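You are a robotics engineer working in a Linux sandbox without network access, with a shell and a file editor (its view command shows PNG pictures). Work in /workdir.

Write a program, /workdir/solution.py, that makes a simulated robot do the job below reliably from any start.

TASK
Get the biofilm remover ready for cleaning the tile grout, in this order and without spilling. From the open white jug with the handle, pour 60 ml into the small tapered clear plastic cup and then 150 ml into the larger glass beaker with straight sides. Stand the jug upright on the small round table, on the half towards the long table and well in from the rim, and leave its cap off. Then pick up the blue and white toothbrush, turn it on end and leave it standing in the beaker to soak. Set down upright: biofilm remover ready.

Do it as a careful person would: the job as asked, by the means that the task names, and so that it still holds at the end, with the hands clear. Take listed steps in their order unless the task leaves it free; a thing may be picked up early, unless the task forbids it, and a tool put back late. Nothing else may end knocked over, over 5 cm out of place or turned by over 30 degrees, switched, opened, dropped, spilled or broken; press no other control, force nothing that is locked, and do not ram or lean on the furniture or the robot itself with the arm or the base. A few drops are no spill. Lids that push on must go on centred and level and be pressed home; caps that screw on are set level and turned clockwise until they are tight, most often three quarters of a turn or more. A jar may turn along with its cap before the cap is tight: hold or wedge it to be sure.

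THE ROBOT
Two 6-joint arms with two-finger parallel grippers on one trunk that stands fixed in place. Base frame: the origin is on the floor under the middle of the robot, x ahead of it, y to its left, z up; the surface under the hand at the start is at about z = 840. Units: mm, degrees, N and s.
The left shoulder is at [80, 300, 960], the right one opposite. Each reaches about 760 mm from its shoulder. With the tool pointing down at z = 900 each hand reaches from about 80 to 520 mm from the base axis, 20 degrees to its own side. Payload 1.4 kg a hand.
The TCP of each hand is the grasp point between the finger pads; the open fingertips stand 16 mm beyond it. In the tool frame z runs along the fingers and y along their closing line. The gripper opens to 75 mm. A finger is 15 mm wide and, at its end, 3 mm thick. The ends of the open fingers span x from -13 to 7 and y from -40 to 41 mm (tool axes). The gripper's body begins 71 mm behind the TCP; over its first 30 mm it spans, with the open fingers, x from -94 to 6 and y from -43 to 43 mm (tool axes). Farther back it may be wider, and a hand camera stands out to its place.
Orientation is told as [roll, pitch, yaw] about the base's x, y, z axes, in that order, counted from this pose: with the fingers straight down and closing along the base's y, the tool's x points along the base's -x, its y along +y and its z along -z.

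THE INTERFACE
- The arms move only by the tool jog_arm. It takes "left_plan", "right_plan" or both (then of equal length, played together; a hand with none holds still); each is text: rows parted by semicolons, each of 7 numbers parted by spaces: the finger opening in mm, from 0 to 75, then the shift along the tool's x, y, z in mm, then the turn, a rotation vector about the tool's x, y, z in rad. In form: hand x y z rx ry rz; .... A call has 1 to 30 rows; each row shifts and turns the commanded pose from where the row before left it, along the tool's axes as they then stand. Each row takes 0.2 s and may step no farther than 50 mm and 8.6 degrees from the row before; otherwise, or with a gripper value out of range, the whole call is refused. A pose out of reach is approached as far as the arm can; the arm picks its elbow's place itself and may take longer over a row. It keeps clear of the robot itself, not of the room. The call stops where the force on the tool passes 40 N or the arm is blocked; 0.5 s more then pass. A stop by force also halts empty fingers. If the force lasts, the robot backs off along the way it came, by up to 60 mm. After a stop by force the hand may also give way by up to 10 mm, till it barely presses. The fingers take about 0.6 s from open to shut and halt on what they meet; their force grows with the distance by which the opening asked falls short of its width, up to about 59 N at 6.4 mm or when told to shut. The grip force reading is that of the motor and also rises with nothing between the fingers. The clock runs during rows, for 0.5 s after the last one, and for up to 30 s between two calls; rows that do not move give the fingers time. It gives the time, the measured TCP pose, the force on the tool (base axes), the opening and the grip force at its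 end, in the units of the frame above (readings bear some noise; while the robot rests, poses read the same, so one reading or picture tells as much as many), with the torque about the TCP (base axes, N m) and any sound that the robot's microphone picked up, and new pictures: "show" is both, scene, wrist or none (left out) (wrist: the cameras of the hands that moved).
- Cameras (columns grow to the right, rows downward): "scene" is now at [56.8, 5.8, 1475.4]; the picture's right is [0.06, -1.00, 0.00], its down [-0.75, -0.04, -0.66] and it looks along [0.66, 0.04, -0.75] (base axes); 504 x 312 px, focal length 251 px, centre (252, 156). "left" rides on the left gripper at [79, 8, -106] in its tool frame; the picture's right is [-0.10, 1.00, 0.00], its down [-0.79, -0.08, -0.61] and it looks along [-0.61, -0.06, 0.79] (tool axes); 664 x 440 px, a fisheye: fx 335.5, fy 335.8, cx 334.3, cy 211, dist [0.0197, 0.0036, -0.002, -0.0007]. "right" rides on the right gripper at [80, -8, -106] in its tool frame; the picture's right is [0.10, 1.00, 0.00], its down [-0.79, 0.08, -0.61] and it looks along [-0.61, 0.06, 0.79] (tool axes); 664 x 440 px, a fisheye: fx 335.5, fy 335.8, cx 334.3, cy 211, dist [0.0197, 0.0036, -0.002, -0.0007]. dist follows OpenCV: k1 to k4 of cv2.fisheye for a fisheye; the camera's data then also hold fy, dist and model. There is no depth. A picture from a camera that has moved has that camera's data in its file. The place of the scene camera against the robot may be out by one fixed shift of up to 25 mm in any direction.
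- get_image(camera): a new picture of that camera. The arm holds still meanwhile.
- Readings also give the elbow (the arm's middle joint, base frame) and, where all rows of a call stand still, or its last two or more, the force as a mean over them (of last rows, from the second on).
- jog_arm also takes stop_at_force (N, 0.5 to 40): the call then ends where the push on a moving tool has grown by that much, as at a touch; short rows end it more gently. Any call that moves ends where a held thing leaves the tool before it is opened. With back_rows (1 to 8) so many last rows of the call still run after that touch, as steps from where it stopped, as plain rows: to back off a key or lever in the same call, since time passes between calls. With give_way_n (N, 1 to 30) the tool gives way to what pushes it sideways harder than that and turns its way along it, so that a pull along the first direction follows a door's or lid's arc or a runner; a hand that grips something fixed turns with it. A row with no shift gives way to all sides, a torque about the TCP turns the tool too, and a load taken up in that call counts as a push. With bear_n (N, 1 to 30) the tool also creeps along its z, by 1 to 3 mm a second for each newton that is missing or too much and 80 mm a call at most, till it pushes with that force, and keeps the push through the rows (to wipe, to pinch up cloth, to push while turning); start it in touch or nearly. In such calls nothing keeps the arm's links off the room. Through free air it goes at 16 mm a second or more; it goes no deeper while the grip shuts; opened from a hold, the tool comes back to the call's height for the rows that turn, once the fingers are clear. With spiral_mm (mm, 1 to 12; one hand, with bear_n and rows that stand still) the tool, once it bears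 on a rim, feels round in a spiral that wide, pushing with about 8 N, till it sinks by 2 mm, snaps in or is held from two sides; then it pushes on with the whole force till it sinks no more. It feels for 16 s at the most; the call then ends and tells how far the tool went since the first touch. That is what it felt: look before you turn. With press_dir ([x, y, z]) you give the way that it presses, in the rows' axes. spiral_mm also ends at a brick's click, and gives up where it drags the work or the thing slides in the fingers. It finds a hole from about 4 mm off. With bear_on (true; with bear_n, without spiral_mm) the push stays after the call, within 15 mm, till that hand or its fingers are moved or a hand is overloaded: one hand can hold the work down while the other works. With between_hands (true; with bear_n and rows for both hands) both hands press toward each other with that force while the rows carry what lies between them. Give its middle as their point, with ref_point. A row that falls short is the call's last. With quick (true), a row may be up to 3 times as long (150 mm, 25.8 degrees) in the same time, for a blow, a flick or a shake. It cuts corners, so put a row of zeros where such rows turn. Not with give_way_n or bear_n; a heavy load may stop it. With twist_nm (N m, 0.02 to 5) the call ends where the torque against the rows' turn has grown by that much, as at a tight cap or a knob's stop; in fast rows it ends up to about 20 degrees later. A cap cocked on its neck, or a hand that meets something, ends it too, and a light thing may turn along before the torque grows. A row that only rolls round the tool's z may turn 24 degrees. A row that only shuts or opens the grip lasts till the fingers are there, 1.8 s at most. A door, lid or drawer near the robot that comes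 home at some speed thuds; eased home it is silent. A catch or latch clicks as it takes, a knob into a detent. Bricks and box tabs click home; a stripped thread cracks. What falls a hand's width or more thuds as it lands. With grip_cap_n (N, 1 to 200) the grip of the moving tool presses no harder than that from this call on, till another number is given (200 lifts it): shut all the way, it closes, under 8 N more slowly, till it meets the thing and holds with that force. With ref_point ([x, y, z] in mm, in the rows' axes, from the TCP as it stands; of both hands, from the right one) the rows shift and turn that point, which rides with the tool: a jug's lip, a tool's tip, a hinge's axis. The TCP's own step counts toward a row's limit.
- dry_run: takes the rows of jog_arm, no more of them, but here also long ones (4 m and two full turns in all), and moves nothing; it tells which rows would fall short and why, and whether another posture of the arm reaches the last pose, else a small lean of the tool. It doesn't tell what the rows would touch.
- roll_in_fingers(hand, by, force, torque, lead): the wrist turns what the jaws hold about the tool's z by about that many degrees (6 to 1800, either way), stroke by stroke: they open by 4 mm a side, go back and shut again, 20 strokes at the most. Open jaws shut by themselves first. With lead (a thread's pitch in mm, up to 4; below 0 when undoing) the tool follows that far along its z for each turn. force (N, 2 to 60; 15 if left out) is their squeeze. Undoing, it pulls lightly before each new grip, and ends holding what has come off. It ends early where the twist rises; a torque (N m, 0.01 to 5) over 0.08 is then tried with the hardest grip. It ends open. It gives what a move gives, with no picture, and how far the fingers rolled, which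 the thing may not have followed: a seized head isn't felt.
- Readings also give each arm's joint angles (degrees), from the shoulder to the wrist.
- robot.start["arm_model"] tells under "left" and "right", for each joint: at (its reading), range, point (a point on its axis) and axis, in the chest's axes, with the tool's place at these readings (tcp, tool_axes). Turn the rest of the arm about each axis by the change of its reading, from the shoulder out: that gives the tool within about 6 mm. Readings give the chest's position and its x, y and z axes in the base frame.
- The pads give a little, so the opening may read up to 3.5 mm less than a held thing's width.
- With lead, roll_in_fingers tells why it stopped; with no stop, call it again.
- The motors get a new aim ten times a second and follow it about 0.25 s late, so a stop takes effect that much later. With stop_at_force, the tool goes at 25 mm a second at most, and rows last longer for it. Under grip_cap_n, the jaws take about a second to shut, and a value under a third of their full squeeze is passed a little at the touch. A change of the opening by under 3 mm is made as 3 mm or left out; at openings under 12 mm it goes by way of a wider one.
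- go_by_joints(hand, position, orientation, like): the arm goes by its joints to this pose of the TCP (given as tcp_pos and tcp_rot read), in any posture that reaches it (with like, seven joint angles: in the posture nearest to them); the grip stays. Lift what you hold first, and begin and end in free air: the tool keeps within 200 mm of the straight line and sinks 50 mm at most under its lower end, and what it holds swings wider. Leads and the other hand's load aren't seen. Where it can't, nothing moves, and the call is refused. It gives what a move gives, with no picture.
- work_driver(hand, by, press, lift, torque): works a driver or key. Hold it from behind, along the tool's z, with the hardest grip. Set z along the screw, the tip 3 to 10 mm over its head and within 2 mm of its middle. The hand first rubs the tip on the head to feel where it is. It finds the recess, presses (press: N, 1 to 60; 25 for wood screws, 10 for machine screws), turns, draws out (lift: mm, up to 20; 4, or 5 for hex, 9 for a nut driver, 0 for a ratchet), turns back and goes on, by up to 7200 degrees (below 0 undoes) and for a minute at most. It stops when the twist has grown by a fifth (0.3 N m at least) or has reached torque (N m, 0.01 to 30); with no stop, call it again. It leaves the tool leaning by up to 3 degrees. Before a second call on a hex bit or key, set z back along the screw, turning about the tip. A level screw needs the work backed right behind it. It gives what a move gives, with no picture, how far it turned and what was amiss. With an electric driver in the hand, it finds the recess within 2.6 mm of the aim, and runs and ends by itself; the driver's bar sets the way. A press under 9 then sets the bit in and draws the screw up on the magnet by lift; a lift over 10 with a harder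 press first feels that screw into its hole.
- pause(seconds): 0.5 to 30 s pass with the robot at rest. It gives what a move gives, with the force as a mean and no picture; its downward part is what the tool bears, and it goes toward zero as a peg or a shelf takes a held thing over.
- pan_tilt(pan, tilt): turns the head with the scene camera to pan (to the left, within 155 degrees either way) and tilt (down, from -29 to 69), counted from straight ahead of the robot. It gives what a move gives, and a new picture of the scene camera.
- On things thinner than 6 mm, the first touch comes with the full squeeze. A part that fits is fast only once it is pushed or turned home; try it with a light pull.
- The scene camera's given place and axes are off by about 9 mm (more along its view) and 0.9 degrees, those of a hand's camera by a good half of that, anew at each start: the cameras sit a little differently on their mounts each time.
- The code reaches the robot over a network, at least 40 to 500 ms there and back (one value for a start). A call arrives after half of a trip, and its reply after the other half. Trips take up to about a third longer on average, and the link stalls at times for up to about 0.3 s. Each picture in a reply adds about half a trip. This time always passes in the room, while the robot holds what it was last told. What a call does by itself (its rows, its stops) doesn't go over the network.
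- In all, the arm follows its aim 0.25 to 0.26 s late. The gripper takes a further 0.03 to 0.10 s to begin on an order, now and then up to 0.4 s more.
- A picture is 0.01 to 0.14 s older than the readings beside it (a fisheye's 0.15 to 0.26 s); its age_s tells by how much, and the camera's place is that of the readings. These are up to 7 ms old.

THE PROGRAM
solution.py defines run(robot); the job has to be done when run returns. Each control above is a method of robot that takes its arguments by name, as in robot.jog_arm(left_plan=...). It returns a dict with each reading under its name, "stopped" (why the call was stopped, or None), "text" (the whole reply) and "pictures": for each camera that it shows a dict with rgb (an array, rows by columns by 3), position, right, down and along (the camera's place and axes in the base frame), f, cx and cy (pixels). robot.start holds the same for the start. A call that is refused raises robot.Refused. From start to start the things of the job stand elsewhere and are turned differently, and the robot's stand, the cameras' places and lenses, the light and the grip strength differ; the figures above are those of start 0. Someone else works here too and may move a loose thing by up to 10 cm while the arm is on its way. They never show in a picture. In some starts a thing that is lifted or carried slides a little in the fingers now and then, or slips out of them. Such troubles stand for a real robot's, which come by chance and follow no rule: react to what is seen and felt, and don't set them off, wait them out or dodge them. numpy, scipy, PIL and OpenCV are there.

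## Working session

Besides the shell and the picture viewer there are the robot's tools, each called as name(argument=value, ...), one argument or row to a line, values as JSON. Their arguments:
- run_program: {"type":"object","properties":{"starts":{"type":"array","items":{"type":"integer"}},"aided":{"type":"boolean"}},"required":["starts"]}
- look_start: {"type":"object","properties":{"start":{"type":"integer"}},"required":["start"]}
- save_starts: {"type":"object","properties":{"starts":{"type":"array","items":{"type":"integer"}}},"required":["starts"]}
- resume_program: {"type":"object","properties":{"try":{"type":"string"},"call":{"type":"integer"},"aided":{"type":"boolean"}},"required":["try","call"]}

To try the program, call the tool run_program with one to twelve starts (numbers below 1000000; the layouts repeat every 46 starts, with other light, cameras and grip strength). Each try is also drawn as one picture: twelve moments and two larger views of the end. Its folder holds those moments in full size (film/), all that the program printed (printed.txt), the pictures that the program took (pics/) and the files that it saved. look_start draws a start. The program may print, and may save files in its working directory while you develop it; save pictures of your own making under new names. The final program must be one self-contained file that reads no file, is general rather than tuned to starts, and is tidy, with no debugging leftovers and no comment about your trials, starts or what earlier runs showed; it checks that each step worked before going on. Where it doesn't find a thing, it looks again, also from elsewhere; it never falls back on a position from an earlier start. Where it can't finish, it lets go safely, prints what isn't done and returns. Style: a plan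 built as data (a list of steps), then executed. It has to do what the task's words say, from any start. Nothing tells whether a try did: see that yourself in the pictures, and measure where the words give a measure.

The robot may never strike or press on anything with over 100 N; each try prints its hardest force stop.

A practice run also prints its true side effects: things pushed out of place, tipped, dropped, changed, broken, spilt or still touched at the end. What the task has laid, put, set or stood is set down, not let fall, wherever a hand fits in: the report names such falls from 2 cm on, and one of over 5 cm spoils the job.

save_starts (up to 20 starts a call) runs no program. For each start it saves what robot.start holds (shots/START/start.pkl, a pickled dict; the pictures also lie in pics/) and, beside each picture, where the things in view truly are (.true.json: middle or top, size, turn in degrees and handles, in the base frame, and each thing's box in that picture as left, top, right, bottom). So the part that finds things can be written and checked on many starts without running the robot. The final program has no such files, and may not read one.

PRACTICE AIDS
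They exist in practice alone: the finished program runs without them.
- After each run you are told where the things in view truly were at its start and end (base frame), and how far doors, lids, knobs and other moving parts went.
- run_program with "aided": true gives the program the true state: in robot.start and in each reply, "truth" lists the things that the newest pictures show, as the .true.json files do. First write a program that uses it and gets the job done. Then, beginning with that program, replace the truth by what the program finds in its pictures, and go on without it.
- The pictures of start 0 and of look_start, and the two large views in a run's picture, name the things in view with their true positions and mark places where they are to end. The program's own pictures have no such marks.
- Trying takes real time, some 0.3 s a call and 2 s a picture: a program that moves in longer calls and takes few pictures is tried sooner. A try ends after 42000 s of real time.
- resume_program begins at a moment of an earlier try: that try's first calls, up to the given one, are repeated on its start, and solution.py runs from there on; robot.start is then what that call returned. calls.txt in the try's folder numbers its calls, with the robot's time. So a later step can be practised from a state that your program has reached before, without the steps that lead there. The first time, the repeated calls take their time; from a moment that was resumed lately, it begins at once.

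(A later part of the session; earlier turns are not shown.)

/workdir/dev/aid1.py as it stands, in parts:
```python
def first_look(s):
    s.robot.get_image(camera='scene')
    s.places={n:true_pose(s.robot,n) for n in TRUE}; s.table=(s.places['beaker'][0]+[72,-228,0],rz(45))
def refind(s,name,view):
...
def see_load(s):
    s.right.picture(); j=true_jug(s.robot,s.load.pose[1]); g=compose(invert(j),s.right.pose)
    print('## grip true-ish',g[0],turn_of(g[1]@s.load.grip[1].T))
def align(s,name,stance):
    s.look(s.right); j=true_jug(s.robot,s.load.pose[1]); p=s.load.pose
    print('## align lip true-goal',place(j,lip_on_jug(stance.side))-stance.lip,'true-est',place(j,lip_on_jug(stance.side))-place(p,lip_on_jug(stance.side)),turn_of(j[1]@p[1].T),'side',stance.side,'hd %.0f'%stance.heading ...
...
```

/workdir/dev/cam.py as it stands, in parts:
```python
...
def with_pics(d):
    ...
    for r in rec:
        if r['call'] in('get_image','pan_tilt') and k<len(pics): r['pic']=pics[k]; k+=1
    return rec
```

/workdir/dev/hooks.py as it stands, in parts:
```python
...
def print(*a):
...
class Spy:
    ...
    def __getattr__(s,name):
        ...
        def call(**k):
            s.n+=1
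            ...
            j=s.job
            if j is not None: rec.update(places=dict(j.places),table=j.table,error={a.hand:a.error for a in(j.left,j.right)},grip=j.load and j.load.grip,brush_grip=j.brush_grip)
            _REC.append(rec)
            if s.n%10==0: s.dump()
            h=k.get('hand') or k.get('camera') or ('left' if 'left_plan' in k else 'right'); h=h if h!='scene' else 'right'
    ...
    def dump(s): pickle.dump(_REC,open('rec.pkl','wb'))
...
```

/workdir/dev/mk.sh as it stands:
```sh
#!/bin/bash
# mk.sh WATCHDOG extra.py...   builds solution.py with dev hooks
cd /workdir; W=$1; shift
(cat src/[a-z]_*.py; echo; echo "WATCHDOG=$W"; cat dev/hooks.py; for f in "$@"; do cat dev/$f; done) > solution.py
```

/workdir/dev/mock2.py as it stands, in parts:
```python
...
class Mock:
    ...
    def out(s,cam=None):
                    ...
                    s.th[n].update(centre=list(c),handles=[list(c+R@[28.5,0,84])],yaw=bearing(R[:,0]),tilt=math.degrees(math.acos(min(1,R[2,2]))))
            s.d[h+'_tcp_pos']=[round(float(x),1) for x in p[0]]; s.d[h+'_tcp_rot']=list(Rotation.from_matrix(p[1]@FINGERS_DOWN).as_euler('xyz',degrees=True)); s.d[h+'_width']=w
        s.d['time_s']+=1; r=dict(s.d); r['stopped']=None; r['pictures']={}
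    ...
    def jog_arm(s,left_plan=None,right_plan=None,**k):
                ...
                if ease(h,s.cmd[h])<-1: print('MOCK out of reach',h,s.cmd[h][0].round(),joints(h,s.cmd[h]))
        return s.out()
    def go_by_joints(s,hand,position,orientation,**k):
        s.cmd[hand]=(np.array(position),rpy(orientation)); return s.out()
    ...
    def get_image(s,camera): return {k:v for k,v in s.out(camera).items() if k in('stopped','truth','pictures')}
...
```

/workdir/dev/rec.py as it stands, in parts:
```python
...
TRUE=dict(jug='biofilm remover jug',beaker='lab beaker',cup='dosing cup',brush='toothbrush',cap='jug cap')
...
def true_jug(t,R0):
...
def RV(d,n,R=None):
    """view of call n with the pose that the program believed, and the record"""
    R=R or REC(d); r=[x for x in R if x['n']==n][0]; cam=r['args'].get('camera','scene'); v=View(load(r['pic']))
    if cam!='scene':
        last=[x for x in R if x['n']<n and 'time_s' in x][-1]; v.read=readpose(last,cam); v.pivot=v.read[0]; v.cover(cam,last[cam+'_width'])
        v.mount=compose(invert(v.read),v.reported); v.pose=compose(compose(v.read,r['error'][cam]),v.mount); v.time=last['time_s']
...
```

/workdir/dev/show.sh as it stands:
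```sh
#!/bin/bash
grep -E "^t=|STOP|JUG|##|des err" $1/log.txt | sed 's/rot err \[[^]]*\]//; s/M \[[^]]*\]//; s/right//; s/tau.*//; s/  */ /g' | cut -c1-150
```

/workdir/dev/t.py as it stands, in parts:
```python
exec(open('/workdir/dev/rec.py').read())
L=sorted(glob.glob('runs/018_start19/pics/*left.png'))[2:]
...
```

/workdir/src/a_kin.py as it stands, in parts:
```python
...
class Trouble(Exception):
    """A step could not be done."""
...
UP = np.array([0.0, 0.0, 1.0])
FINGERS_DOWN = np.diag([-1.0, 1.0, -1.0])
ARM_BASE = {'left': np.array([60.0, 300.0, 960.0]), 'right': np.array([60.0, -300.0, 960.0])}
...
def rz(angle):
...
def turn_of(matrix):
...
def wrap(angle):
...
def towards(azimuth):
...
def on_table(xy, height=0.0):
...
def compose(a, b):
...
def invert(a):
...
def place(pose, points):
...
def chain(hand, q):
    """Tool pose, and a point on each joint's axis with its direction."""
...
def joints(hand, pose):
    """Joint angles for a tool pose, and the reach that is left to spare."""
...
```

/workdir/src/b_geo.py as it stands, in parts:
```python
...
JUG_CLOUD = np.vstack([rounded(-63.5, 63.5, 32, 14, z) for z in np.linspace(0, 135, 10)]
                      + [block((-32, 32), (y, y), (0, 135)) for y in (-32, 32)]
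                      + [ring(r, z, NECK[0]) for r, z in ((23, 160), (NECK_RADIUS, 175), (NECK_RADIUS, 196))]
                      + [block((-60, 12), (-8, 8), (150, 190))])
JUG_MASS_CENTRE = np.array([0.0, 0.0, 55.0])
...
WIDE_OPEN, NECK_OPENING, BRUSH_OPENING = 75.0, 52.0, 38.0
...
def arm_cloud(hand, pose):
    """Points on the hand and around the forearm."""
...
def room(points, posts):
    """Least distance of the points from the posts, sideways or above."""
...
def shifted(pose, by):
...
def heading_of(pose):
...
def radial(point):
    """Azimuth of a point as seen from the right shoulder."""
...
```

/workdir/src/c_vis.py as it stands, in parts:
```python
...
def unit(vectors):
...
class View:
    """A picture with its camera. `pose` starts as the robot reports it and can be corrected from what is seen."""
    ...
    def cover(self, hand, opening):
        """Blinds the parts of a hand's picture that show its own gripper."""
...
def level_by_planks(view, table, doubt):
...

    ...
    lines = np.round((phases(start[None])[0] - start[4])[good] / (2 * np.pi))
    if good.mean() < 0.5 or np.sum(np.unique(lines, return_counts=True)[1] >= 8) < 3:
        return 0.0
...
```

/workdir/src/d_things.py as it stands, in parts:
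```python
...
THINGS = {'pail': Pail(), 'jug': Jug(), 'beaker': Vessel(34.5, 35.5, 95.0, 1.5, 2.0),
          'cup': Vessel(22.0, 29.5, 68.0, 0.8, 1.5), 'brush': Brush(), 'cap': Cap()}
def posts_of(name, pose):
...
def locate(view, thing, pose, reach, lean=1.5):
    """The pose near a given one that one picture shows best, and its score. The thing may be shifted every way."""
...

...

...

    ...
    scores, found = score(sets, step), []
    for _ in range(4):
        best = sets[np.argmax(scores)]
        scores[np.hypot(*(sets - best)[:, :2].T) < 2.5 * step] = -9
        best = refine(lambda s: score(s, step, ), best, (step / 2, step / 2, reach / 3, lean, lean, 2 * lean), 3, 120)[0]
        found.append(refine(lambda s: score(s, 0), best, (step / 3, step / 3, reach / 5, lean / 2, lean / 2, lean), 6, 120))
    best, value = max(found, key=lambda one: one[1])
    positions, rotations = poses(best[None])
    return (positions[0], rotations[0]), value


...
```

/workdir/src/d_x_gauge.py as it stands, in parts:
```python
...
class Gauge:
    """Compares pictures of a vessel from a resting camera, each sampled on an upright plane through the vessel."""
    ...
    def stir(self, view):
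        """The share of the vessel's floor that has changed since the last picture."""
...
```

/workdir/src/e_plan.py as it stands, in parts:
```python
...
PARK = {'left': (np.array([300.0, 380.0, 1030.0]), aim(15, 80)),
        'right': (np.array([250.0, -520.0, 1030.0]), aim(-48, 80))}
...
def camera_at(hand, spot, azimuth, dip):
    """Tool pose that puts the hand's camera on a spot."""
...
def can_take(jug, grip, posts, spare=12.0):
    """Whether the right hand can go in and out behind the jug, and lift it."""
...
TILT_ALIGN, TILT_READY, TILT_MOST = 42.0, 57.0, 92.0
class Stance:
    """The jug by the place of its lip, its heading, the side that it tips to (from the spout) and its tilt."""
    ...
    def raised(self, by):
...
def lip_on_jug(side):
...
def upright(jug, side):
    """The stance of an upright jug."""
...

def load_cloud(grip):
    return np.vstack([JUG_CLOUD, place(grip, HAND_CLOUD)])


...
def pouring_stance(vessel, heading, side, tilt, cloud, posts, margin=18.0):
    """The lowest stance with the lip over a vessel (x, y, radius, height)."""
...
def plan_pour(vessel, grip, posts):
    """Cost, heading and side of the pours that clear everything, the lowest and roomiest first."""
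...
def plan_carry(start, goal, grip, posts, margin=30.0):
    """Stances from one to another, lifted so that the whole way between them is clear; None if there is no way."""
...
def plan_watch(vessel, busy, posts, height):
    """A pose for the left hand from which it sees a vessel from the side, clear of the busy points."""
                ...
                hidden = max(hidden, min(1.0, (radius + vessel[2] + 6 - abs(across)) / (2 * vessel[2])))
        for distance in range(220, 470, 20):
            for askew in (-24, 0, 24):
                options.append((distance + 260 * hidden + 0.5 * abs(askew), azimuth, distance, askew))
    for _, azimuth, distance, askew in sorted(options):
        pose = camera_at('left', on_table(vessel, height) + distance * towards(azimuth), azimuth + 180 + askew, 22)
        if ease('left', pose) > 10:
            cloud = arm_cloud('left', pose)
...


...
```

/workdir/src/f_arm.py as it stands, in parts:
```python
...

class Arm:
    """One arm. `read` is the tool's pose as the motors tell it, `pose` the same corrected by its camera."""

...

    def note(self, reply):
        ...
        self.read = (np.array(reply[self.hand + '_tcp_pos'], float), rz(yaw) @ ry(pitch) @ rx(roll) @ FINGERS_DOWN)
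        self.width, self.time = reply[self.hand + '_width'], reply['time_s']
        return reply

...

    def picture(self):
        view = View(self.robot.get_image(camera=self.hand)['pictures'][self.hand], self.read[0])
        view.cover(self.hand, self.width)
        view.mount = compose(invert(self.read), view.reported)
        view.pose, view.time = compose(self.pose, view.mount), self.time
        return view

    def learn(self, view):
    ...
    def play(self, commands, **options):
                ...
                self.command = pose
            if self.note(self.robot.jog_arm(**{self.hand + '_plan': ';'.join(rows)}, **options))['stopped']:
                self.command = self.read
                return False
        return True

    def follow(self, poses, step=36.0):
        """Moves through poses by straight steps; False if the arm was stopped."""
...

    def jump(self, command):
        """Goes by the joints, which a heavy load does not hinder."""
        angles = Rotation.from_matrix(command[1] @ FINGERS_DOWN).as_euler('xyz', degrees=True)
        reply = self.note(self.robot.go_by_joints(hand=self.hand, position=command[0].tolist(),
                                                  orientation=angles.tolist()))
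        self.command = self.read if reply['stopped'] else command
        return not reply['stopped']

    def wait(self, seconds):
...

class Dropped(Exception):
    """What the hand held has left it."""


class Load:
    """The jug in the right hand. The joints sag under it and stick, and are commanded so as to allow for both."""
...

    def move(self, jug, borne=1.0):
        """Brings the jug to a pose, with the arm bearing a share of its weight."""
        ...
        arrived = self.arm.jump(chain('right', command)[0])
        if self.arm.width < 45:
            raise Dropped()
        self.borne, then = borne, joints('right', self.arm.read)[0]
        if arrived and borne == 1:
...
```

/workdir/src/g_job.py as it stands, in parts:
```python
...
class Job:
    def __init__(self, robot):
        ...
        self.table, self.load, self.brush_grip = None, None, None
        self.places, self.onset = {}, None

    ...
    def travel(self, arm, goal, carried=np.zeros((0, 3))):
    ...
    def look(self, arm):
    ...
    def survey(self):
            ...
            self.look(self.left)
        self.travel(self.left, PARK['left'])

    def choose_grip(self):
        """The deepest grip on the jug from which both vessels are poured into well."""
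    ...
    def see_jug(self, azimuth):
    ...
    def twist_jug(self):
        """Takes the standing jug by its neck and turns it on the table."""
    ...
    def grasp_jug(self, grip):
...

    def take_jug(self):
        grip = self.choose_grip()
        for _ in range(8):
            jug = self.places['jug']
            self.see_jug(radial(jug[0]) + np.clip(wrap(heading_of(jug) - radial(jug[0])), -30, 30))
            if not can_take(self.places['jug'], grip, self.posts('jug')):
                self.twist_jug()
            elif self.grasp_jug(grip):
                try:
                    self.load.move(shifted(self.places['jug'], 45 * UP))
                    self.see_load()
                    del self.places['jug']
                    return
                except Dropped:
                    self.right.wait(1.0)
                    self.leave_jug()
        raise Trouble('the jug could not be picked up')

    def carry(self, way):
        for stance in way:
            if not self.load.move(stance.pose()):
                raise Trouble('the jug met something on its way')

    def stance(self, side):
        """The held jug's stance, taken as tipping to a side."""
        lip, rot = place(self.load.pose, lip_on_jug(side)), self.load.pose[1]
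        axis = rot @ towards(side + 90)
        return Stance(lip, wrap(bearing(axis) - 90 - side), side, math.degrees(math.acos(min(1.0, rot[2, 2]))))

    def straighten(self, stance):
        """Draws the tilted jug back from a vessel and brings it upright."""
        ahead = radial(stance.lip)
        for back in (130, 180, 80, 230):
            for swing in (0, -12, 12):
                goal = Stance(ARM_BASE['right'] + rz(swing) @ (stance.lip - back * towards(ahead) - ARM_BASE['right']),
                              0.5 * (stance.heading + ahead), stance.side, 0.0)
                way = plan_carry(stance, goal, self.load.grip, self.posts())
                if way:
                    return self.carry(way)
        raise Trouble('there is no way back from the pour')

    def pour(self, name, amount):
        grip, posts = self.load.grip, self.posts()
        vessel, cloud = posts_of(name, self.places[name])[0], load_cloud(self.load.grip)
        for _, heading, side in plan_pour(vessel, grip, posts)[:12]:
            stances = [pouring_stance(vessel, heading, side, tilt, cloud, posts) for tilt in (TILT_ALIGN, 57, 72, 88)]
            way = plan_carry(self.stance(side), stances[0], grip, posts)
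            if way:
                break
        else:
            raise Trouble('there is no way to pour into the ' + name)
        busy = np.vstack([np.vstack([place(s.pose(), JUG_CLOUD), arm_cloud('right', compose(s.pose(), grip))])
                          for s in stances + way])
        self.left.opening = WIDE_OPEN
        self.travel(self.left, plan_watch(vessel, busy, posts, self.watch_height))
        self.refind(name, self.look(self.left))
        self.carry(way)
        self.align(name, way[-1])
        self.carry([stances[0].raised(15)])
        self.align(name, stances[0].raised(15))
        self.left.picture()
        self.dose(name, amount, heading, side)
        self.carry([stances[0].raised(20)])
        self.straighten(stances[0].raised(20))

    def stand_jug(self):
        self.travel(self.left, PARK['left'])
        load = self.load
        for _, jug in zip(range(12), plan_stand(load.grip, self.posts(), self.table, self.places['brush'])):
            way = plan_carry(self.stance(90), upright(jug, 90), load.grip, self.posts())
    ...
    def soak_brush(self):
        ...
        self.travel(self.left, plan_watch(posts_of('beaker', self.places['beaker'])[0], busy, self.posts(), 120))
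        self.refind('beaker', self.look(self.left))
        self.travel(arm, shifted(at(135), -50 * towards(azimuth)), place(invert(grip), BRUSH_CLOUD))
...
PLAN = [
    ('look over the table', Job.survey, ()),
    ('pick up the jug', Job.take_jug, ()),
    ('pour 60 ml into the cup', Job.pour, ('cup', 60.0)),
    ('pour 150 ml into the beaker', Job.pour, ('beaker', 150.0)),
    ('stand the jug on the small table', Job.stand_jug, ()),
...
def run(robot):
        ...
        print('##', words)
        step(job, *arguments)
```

View /workdir/dev/g.png

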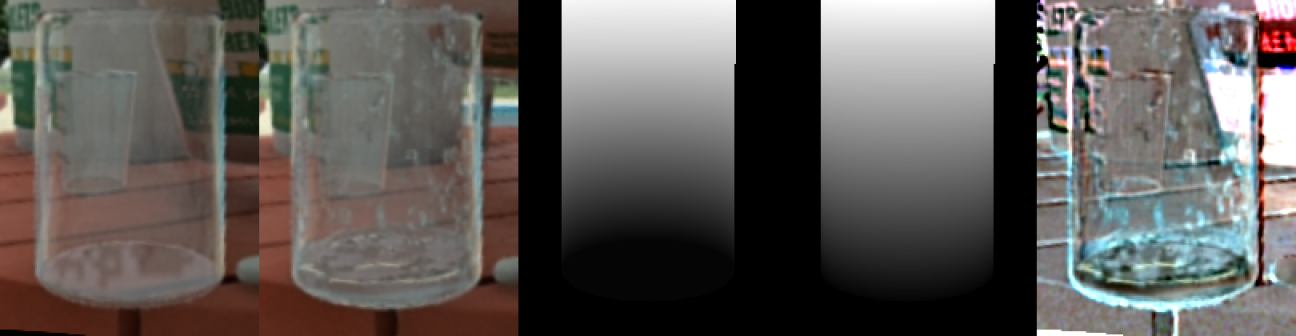

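```bash
cd /workdir; python3 - <<'E'
import re
def sub(p,a,b):
    s=open(p).read(); assert a in s,(p,a); open(p,'w').write(s.replace(a,b))
# ---- arms
sub('src/f_arm.py','''        self.width, self.time = reply[self.hand + '_width'], reply['time_s']
''','''        self.width, self.squeeze = reply[self.hand + '_width'], reply[self.hand + '_finger_force']
        self.time = reply['time_s']
''')
sub('src/f_arm.py','''    def picture(self):
        view = View(self.robot.get_image(camera=self.hand)['pictures'][self.hand], self.read[0])
        view.cover(self.hand, self.width)
        view.mount = compose(invert(self.read), view.reported)
        view.pose, view.time = compose(self.pose, view.mount), self.time
        return view
''','''    def picture(self, timed=False):
        """A view from the hand; a timed one takes longer but tells when it was taken."""
        if timed:
            reply = self.note(self.robot.jog_arm(**{self.hand + '_plan': '%.1f 0 0 0 0 0 0' % self.opening},
                                                 show='wrist'))
        else:
            reply = self.robot.get_image(camera=self.hand)
        picture = reply['pictures'][self.hand]
        view = View(picture, self.read[0])
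        view.cover(self.hand, self.width)
        view.mount = compose(invert(self.read), view.reported)
        view.pose, view.time = compose(self.pose, view.mount), self.time - timed * picture['age_s']
        return view
''')
sub('src/f_arm.py','''    def jump(self, command):
        """Goes by the joints, which a heavy load does not hinder."""
        angles = Rotation.from_matrix(command[1] @ FINGERS_DOWN).as_euler('xyz', degrees=True)
        reply = self.note(self.robot.go_by_joints(hand=self.hand, position=command[0].tolist(),
                                                  orientation=angles.tolist()))
''','''    def jump(self, command, splits=3):
        """Goes by the joints, which a heavy load does not hinder; in halves where the whole way is refused."""
        angles = Rotation.from_matrix(command[1] @ FINGERS_DOWN).as_euler('xyz', degrees=True)
        try:
            reply = self.note(self.robot.go_by_joints(hand=self.hand, position=command[0].tolist(),
                                                      orientation=angles.tolist()))
        except self.robot.Refused:
            if not splits:
                return False
            halfway = chain(self.hand, (joints(self.hand, self.command)[0] + joints(self.hand, command)[0]) / 2)[0]
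            return self.jump(halfway, splits - 1) and self.jump(command, splits - 1)
''')
sub('src/f_arm.py','''        if self.arm.width < 45:
            raise Dropped()
''','''        self.check()
''')
sub('src/f_arm.py','''    def move(self, jug, borne=1.0):''','''    def check(self):
        if self.arm.width < 45 or self.arm.squeeze < 10:
            raise Dropped()

    def move(self, jug, borne=1.0):''')
sub('src/f_arm.py','''            if self.note(self.robot.jog_arm(**{self.hand + '_plan': ';'.join(rows)}, **options))['stopped']:
                self.command = self.read
                return False
''','''            stopped = self.note(self.robot.jog_arm(**{self.hand + '_plan': ';'.join(rows)}, **options))['stopped']
            if stopped:
                self.command = self.read
                if 'held thing left' in stopped:
                    raise Dropped()
                return False
''')
s=open('src/f_arm.py').read()
d='''class Dropped(Exception):
    """What the hand held has left it."""


'''
open('src/f_arm.py','w').write(s.replace(d,'').replace('class Arm:',d+'class Arm:'))
# ---- plank guard
sub('src/c_vis.py','''    if good.mean() < 0.5 or np.sum''','''    if good.mean() < 0.5 or np.linalg.norm(start[:3]) > 3 * doubt or np.sum''')
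# ---- watch
sub('src/e_plan.py','''        pose = camera_at('left', on_table(vessel, height) + distance * towards(azimuth), azimuth + 180 + askew, 22)
''','''        dip = math.degrees(math.atan2(height, distance - vessel[2])) + 13
        pose = camera_at('left', on_table(vessel, height) + distance * towards(azimuth), azimuth + 180 + askew, dip)
''')
sub('src/e_plan.py','''        for distance in range(220, 470, 20):''','''        for distance in range(220, 470, 10):''')
sub('src/e_plan.py','''def load_cloud(grip):''','''def beside(stance):
    """The upright jug where a tilted one has its body."""
    return upright((on_table(place(stance.pose(), [0, 0, 70])), rz(stance.heading)), stance.side)


def load_cloud(grip):''')
# ---- job
s=open('src/g_job.py').read()
a=s.index('    def take_jug(self):'); b=s.index('    def stance(self, side):')
s=s[:a]+'''    def take_jug(self):
        if self.load:
            return
        grip = self.choose_grip()
        for _ in range(8):
            jug = self.places['jug']
            self.see_jug(radial(jug[0]) + np.clip(wrap(heading_of(jug) - radial(jug[0])), -30, 30))
            if not can_take(self.places['jug'], grip, self.posts('jug')):
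                self.twist_jug()
            elif self.grasp_jug(grip):
                self.carry([upright(shifted(self.places.pop('jug'), 45 * UP), 90)])
                return
        raise Trouble('the jug could not be picked up')

    def carry(self, way):
        for stance in way:
            self.bring(stance)
            self.see_load()

    def bring(self, stance):
        self.last_seen = self.load.pose
        if not self.load.move(stance.pose()):
            raise Trouble('the jug met something on its way')

    def recover(self):
        """Takes the hand away from what has slipped out of it, so that this can be looked for."""
        arm = self.right
        arm.wait(1.0)
        arm.command, arm.opening = arm.read, min(WIDE_OPEN, max(arm.width + 14, 20))
        arm.grip(arm.opening)
        back = -unit(arm.pose[1][:, 2] * [1, 1, 0])
        if self.load:
            middle = place(self.last_seen, JUG_MASS_CENTRE)
            self.places['jug'] = (on_table(middle), rz(heading_of(self.last_seen)))
            arm.follow([shifted(arm.pose, 100 * back + 20 * UP)], 15)
        self.load, self.brush_grip, arm.opening = None, None, WIDE_OPEN
        self.travel(self.left, PARK['left'])
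        self.travel(arm, PARK['right'])
        self.first_look()

'''+s[b:]
a=s.index('    def straighten(self'); b=s.index('    def stand_jug(self):')
s=s[:a]+'''    def straighten(self, stance):
        """Draws the tilted jug back from a vessel and brings it upright."""
        ahead, goals = radial(stance.lip), [beside(stance)]
        for back in (130, 180, 80, 230):
            for swing in (0, -12, 12):
                lip = ARM_BASE['right'] + rz(swing) @ (stance.lip - back * towards(ahead) - ARM_BASE['right'])
                goals.append(Stance(lip, 0.5 * (stance.heading + ahead), stance.side, 0.0))
        for goal in goals:
            way = plan_carry(stance, goal, self.load.grip, self.posts())
            if way:
                return self.carry(way[1:])
        raise Trouble('there is no way back from the pour')

    def way_to(self, stance):
        """Stances that take the jug to a tilted one, upright for as long as there is room."""
        grip, posts, start = self.load.grip, self.posts(), self.stance(stance.side)
        legs = [plan_carry(start, beside(stance), grip, posts), plan_carry(beside(stance), stance, grip, posts)]
        if all(legs):
            return legs[0][:-1] + [max(legs[0][-1], legs[1][0], key=lambda s: s.lip[2])] + legs[1][1:]
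        return plan_carry(start, stance, grip, posts)

    def pour(self, name, amount):
        self.take_jug()
        grip, posts = self.load.grip, self.posts()
        vessel, cloud = posts_of(name, self.places[name])[0], load_cloud(self.load.grip)
        for _, heading, side in plan_pour(vessel, grip, posts)[:12]:
            stances = [pouring_stance(vessel, heading, side, tilt, cloud, posts) for tilt in (TILT_ALIGN, 57, 72, 88)]
            way = self.way_to(stances[0])
            if way:
                break
        else:
            raise Trouble('there is no way to pour into the ' + name)
        busy = np.vstack([np.vstack([place(s.pose(), JUG_CLOUD), arm_cloud('right', compose(s.pose(), grip))])
                          for s in stances + way])
        self.left.opening = WIDE_OPEN
        self.travel(self.left, plan_watch(vessel, busy, posts, self.watch_height))
        self.refind(name, self.left.picture())
        self.carry(way)
        self.align(name, way[-1])
        self.dose(name, amount, heading, side)
        self.bring(stances[0].raised(20))
        self.straighten(stances[0].raised(20))

'''+s[b:]
s=s.replace('''        self.travel(self.left, PARK['left'])
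        load = self.load
''','''        self.take_jug()
        self.travel(self.left, PARK['left'])
        load = self.load
''').replace('''        self.carry(way)
        self.see_load()
        for high''','''        self.carry(way)
        for high''').replace("self.places, self.onset = {}, None","self.places, self.onset, self.last_seen = {}, None, None")
s=s.replace("self.refind('beaker', self.look(self.left))","self.refind('beaker', self.left.picture())")
s=s.replace('''        step(job, *arguments)
''','''        for _ in range(4):
            try:
                step(job, *arguments)
                break
            except Dropped:
                print('## dropped')
                job.recover()
''')
open('src/g_job.py','w').write(s)
sub('dev/cam.py',"if r['call'] in('get_image','pan_tilt') and","if (r['call'] in('get_image','pan_tilt') or r['args'].get('show')) and not r.get('refused') and")
sub('dev/rec.py',"cam=r['args'].get('camera','scene'); v=View","cam=r['pic'][:-4].split('_')[-1]; v=View")
sub('dev/rec.py',"if x['n']<n and 'time_s' in x][-1]","if x['n']<=n and 'time_s' in x][-1]")
sub('dev/mock2.py','''        return s.out()
    def go_by''','''        return s.out('left' if k.get('show') else None)
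    def go_by''')
sub('dev/mock2.py',"s.d[h+'_width']=w","s.d[h+'_width']=w; s.d[h+'_finger_force']=59*bool(s.held)")
sub('dev/hooks.py',"if s.n%10==0: s.dump()","if s.n%4==0: s.dump()")
sub('dev/hooks.py',"brush_grip=j.brush_grip)","brush_grip=j.brush_grip,tag=getattr(j,'tag',None))")
sub('dev/aid1.py',"""    print('## grip true-ish',g[0],turn_of(g[1]@s.load.grip[1].T))""","""    print('## grip true-ish',g[0],turn_of(g[1]@s.load.grip[1].T))
    if np.linalg.norm(g[0]-s.load.grip[0])<45: s.load.grip=g""")
sub('dev/aid1.py',"s.look(s.right); j=","s.right.picture(); j=")
sub('dev/aid1.py',"""    s.robot.get_image(camera='scene')
    s.places={n""","""    s.robot.get_image(camera='scene')
    s.places={n""")
E
cat > dev/pourx.py <<'E'
def dose(s,name,amount,heading,side):
    vessel=posts_of(name,s.places[name])[0]; posts=s.posts(); cloud=load_cloud(s.load.grip)
    def at(t,up=0):
        st=pouring_stance(vessel,heading,side,t,cloud,posts).raised(up); s.tag=(name,t); s.bring(st)
        j=true_jug(s.robot,s.load.pose[1]); print('## tilt',t,'lip err',place(j,lip_on_jug(side))-st.lip,'lip z %.0f'%(st.lip[2]-840),'true tilt',s.robot.truth[TRUE['jug']]['tilt'])
    def watch(sec):
        t0=s.right.time
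        for _ in range(12):
            v=s.left.picture(True); print('## stir %.3f t %.1f'%(g.stir(v),v.time))
            if s.left.time-t0>sec: break
        s.right.picture()
    at(42,12); s.left.picture(); s.see_load()
    t=57 if s.onset is None else s.onset-5
    at(t-3,6); s.see_load(); at(t)
    v=s.left.picture(); p,sc=locate(v,THINGS[name],s.places[name],30); print('## gauge',p[0]-s.places[name][0],'%.2f'%sc,'dist %.0f'%np.linalg.norm(v.pose[0]-p[0]))
    g=Gauge(v,THINGS[name],p); g.stir(s.left.picture()); s.right.picture()
    for _ in range(16):
        t+=2; at(t); st=g.stir(s.left.picture()); print('## stir %.3f'%st)
        if 0.015<st<0.07: st=g.stir(s.left.picture(True)); print('## stir %.3f'%st)
        if st>0.07 or t>=85: break
    if name=='cup':
        watch(2.5); at(t-8); watch(1.3); at(t+0.5); watch(2.5); at(t-8); watch(1.3); s.onset=t+1
    else:
        watch(3); at(t+2); watch(3); at(t-6); watch(1.3); at(t+3); watch(4.5); at(t-6); watch(1.3)
    s.tag=None
def after(s):
    for name in('cup','beaker'):
        for h in(55,90,130,190):
            try: s.travel(s.left,plan_watch(posts_of(name,s.places[name])[0],s.right.cloud(),s.posts(),h)); s.tag=(name,'after',h); s.left.picture()
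            except Trouble as e: print('## no view',e)
    s.tag=None; s.travel(s.left,PARK['left'])
def pick(s): Job.watch_height=(60,90,130,170)[int(abs(s.robot.start['right_tcp_pos'][0]*10+s.robot.start['left_tcp_pos'][2]*10))%4]; print('## watch',Job.watch_height)
Job.dose=dose
PLAN.insert(5,('after',after,())); PLAN.insert(0,('pick',pick,()))
E
dev/mk.sh 7000 aid1.py pourx.py; timeout 570 python3 dev/mock2.py $(seq 0 15); for s in $(seq 0 15); do echo $s $(grep '## watch\|## align\|## gauge\|no view' /tmp/mock$s/log.txt | sed 's/.*side/side/; s/## gauge.*dist/dist/; s/@.*//') $(grep '## tilt 73' /tmp/mock$s/log.txt | sed 's/.*lip z//; s/true.*//'); done
```

```text
0 OK 228 t=228.0 ## END @8
1 OK 238 t=238.0 ## END @13
2 OK 232 t=232.0 ## END @10
3 OK 238 t=238.0 ## END @9
4 OK 226 t=226.0 ## END @12
5 OK 218 t=218.0 ## END @12
6 OK 218 t=218.0 ## END @6
7 OK 228 t=228.0 ## END @7
8 OK 240 t=240.0 ## END @6
9 OK 232 t=232.0 ## END @6
10 OK 231 t=231.0 ## END @9
11 OK 218 t=218.0 ## END @8
12 OK 224 t=224.0 ## END @6
13 OK 234 t=234.0 ## END @10
14 OK 229 t=229.0 ## END @8
15 OK 227 t=227.0 ## END @11
0 ## watch 170 side 70.0 hd 4 dist 364 side 90.0 hd 11 dist 279 115
1 ## watch 60 side 80.0 hd -1 dist 287 side 90.0 hd 11 dist 229 102
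2 ## watch 130 side -80.0 hd 11 dist 441 side 90.0 hd 10 dist 257 154
3 ## watch 60 side 90.0 hd -7 dist 307 side 90.0 hd 4 dist 239 101
4 ## watch 130 side 90.0 hd -26 dist 460 side 90.0 hd 2 dist 257 101
5 ## watch 170 side 70.0 hd 2 dist 364 side 90.0 hd 11 dist 279 104
6 ## watch 130 side -80.0 hd 15 dist 432 side 90.0 hd 10 dist 301 154
7 ## watch 90 side 90.0 hd -11 dist 314 side 90.0 hd 3 dist 239 101
8 ## watch 90 side -70.0 hd 5 dist 431 side 90.0 hd 9 dist 267 136
9 ## watch 130 side -90.0 hd 24 dist 441 side 90.0 hd 12 dist 257 168
10 ## watch 130 side 80.0 hd 19 dist 292 side 90.0 hd 12 dist 257 105
11 ## watch 170 side 90.0 hd -14 dist 492 side 90.0 hd 8 dist 304 101
12 ## watch 170 side 90.0 hd -22 dist 373 side 90.0 hd 7 dist 280 101
13 ## watch 170 side 80.0 hd -8 dist 399 side 90.0 hd 10 dist 287 134
14 ## watch 170 side 80.0 hd -11 dist 445 side 90.0 hd 10 dist 287 128
15 ## watch 170 side 70.0 hd 2 dist 427 side 90.0 hd 10 dist 287 106
```

```bash
cd /workdir; sed -i 's/(60,90,130,170)\[int(abs(s.robot.start\[.right_tcp_pos.\]\[0\]\*10+s.robot.start\[.left_tcp_pos.\]\[2\]\*10))%4\]/(60,90,130,60,90,150,110)[int(abs(s.robot.start["right_tcp_pos"][0]*10+s.robot.start["left_tcp_pos"][2]*10))%7]/' dev/pourx.py; sed -i 's/distance + 260 \* hidden/distance + 130 * hidden/' src/e_plan.py; dev/mk.sh 5400 aid1.py pourx.py; timeout 570 python3 dev/mock2.py 0 1 2 3 4 5 7 8 9 10 12 13 14 15 | grep -v OK; for s in 0 1 2 3 4 5 7 8 9 10 12 13 14 15; do echo $s $(grep '## watch\|## align\|## gauge\|no view' /tmp/mock$s/log.txt | sed 's/.*side/side/; s/## gauge.*dist/dist/; s/@.*//') $(grep '## tilt 73' /tmp/mock$s/log.txt | sed 's/.*lip z//; s/true.*//'); done
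```

```text
0 ## watch 110 side 70.0 hd 4 dist 283 side 90.0 hd 11 dist 247 115
1 ## watch 60 side 80.0 hd -1 dist 268 side 90.0 hd 11 dist 229 102
2 ## watch 60 side -80.0 hd 11 dist 416 side 90.0 hd 10 dist 229 154
3 ## watch 130 side 90.0 hd -7 dist 337 side 90.0 hd 4 dist 266 101
4 ## watch 110 side 90.0 hd -26 dist 378 side 90.0 hd 2 dist 247 101
5 ## watch 130 side 70.0 hd 2 dist 337 side 90.0 hd 11 dist 257 104
7 ## watch 130 side 90.0 hd -11 dist 347 side 90.0 hd 3 dist 257 101
8 ## watch 150 side -70.0 hd 5 dist 438 side 90.0 hd 9 dist 328 136
9 ## watch 150 side -90.0 hd 24 dist 447 side 90.0 hd 12 dist 268 168
10 ## watch 130 side 80.0 hd 19 dist 292 side 90.0 hd 12 dist 257 105
12 ## watch 110 side 90.0 hd -22 dist 340 side 90.0 hd 7 dist 248 101
13 ## watch 130 side 80.0 hd -8 dist 347 side 90.0 hd 10 dist 266 134
14 ## watch 90 side 80.0 hd -11 dist 324 side 90.0 hd 10 dist 239 128
15 ## watch 60 side 70.0 hd 2 dist 278 side 90.0 hd 10 dist 230 106
```

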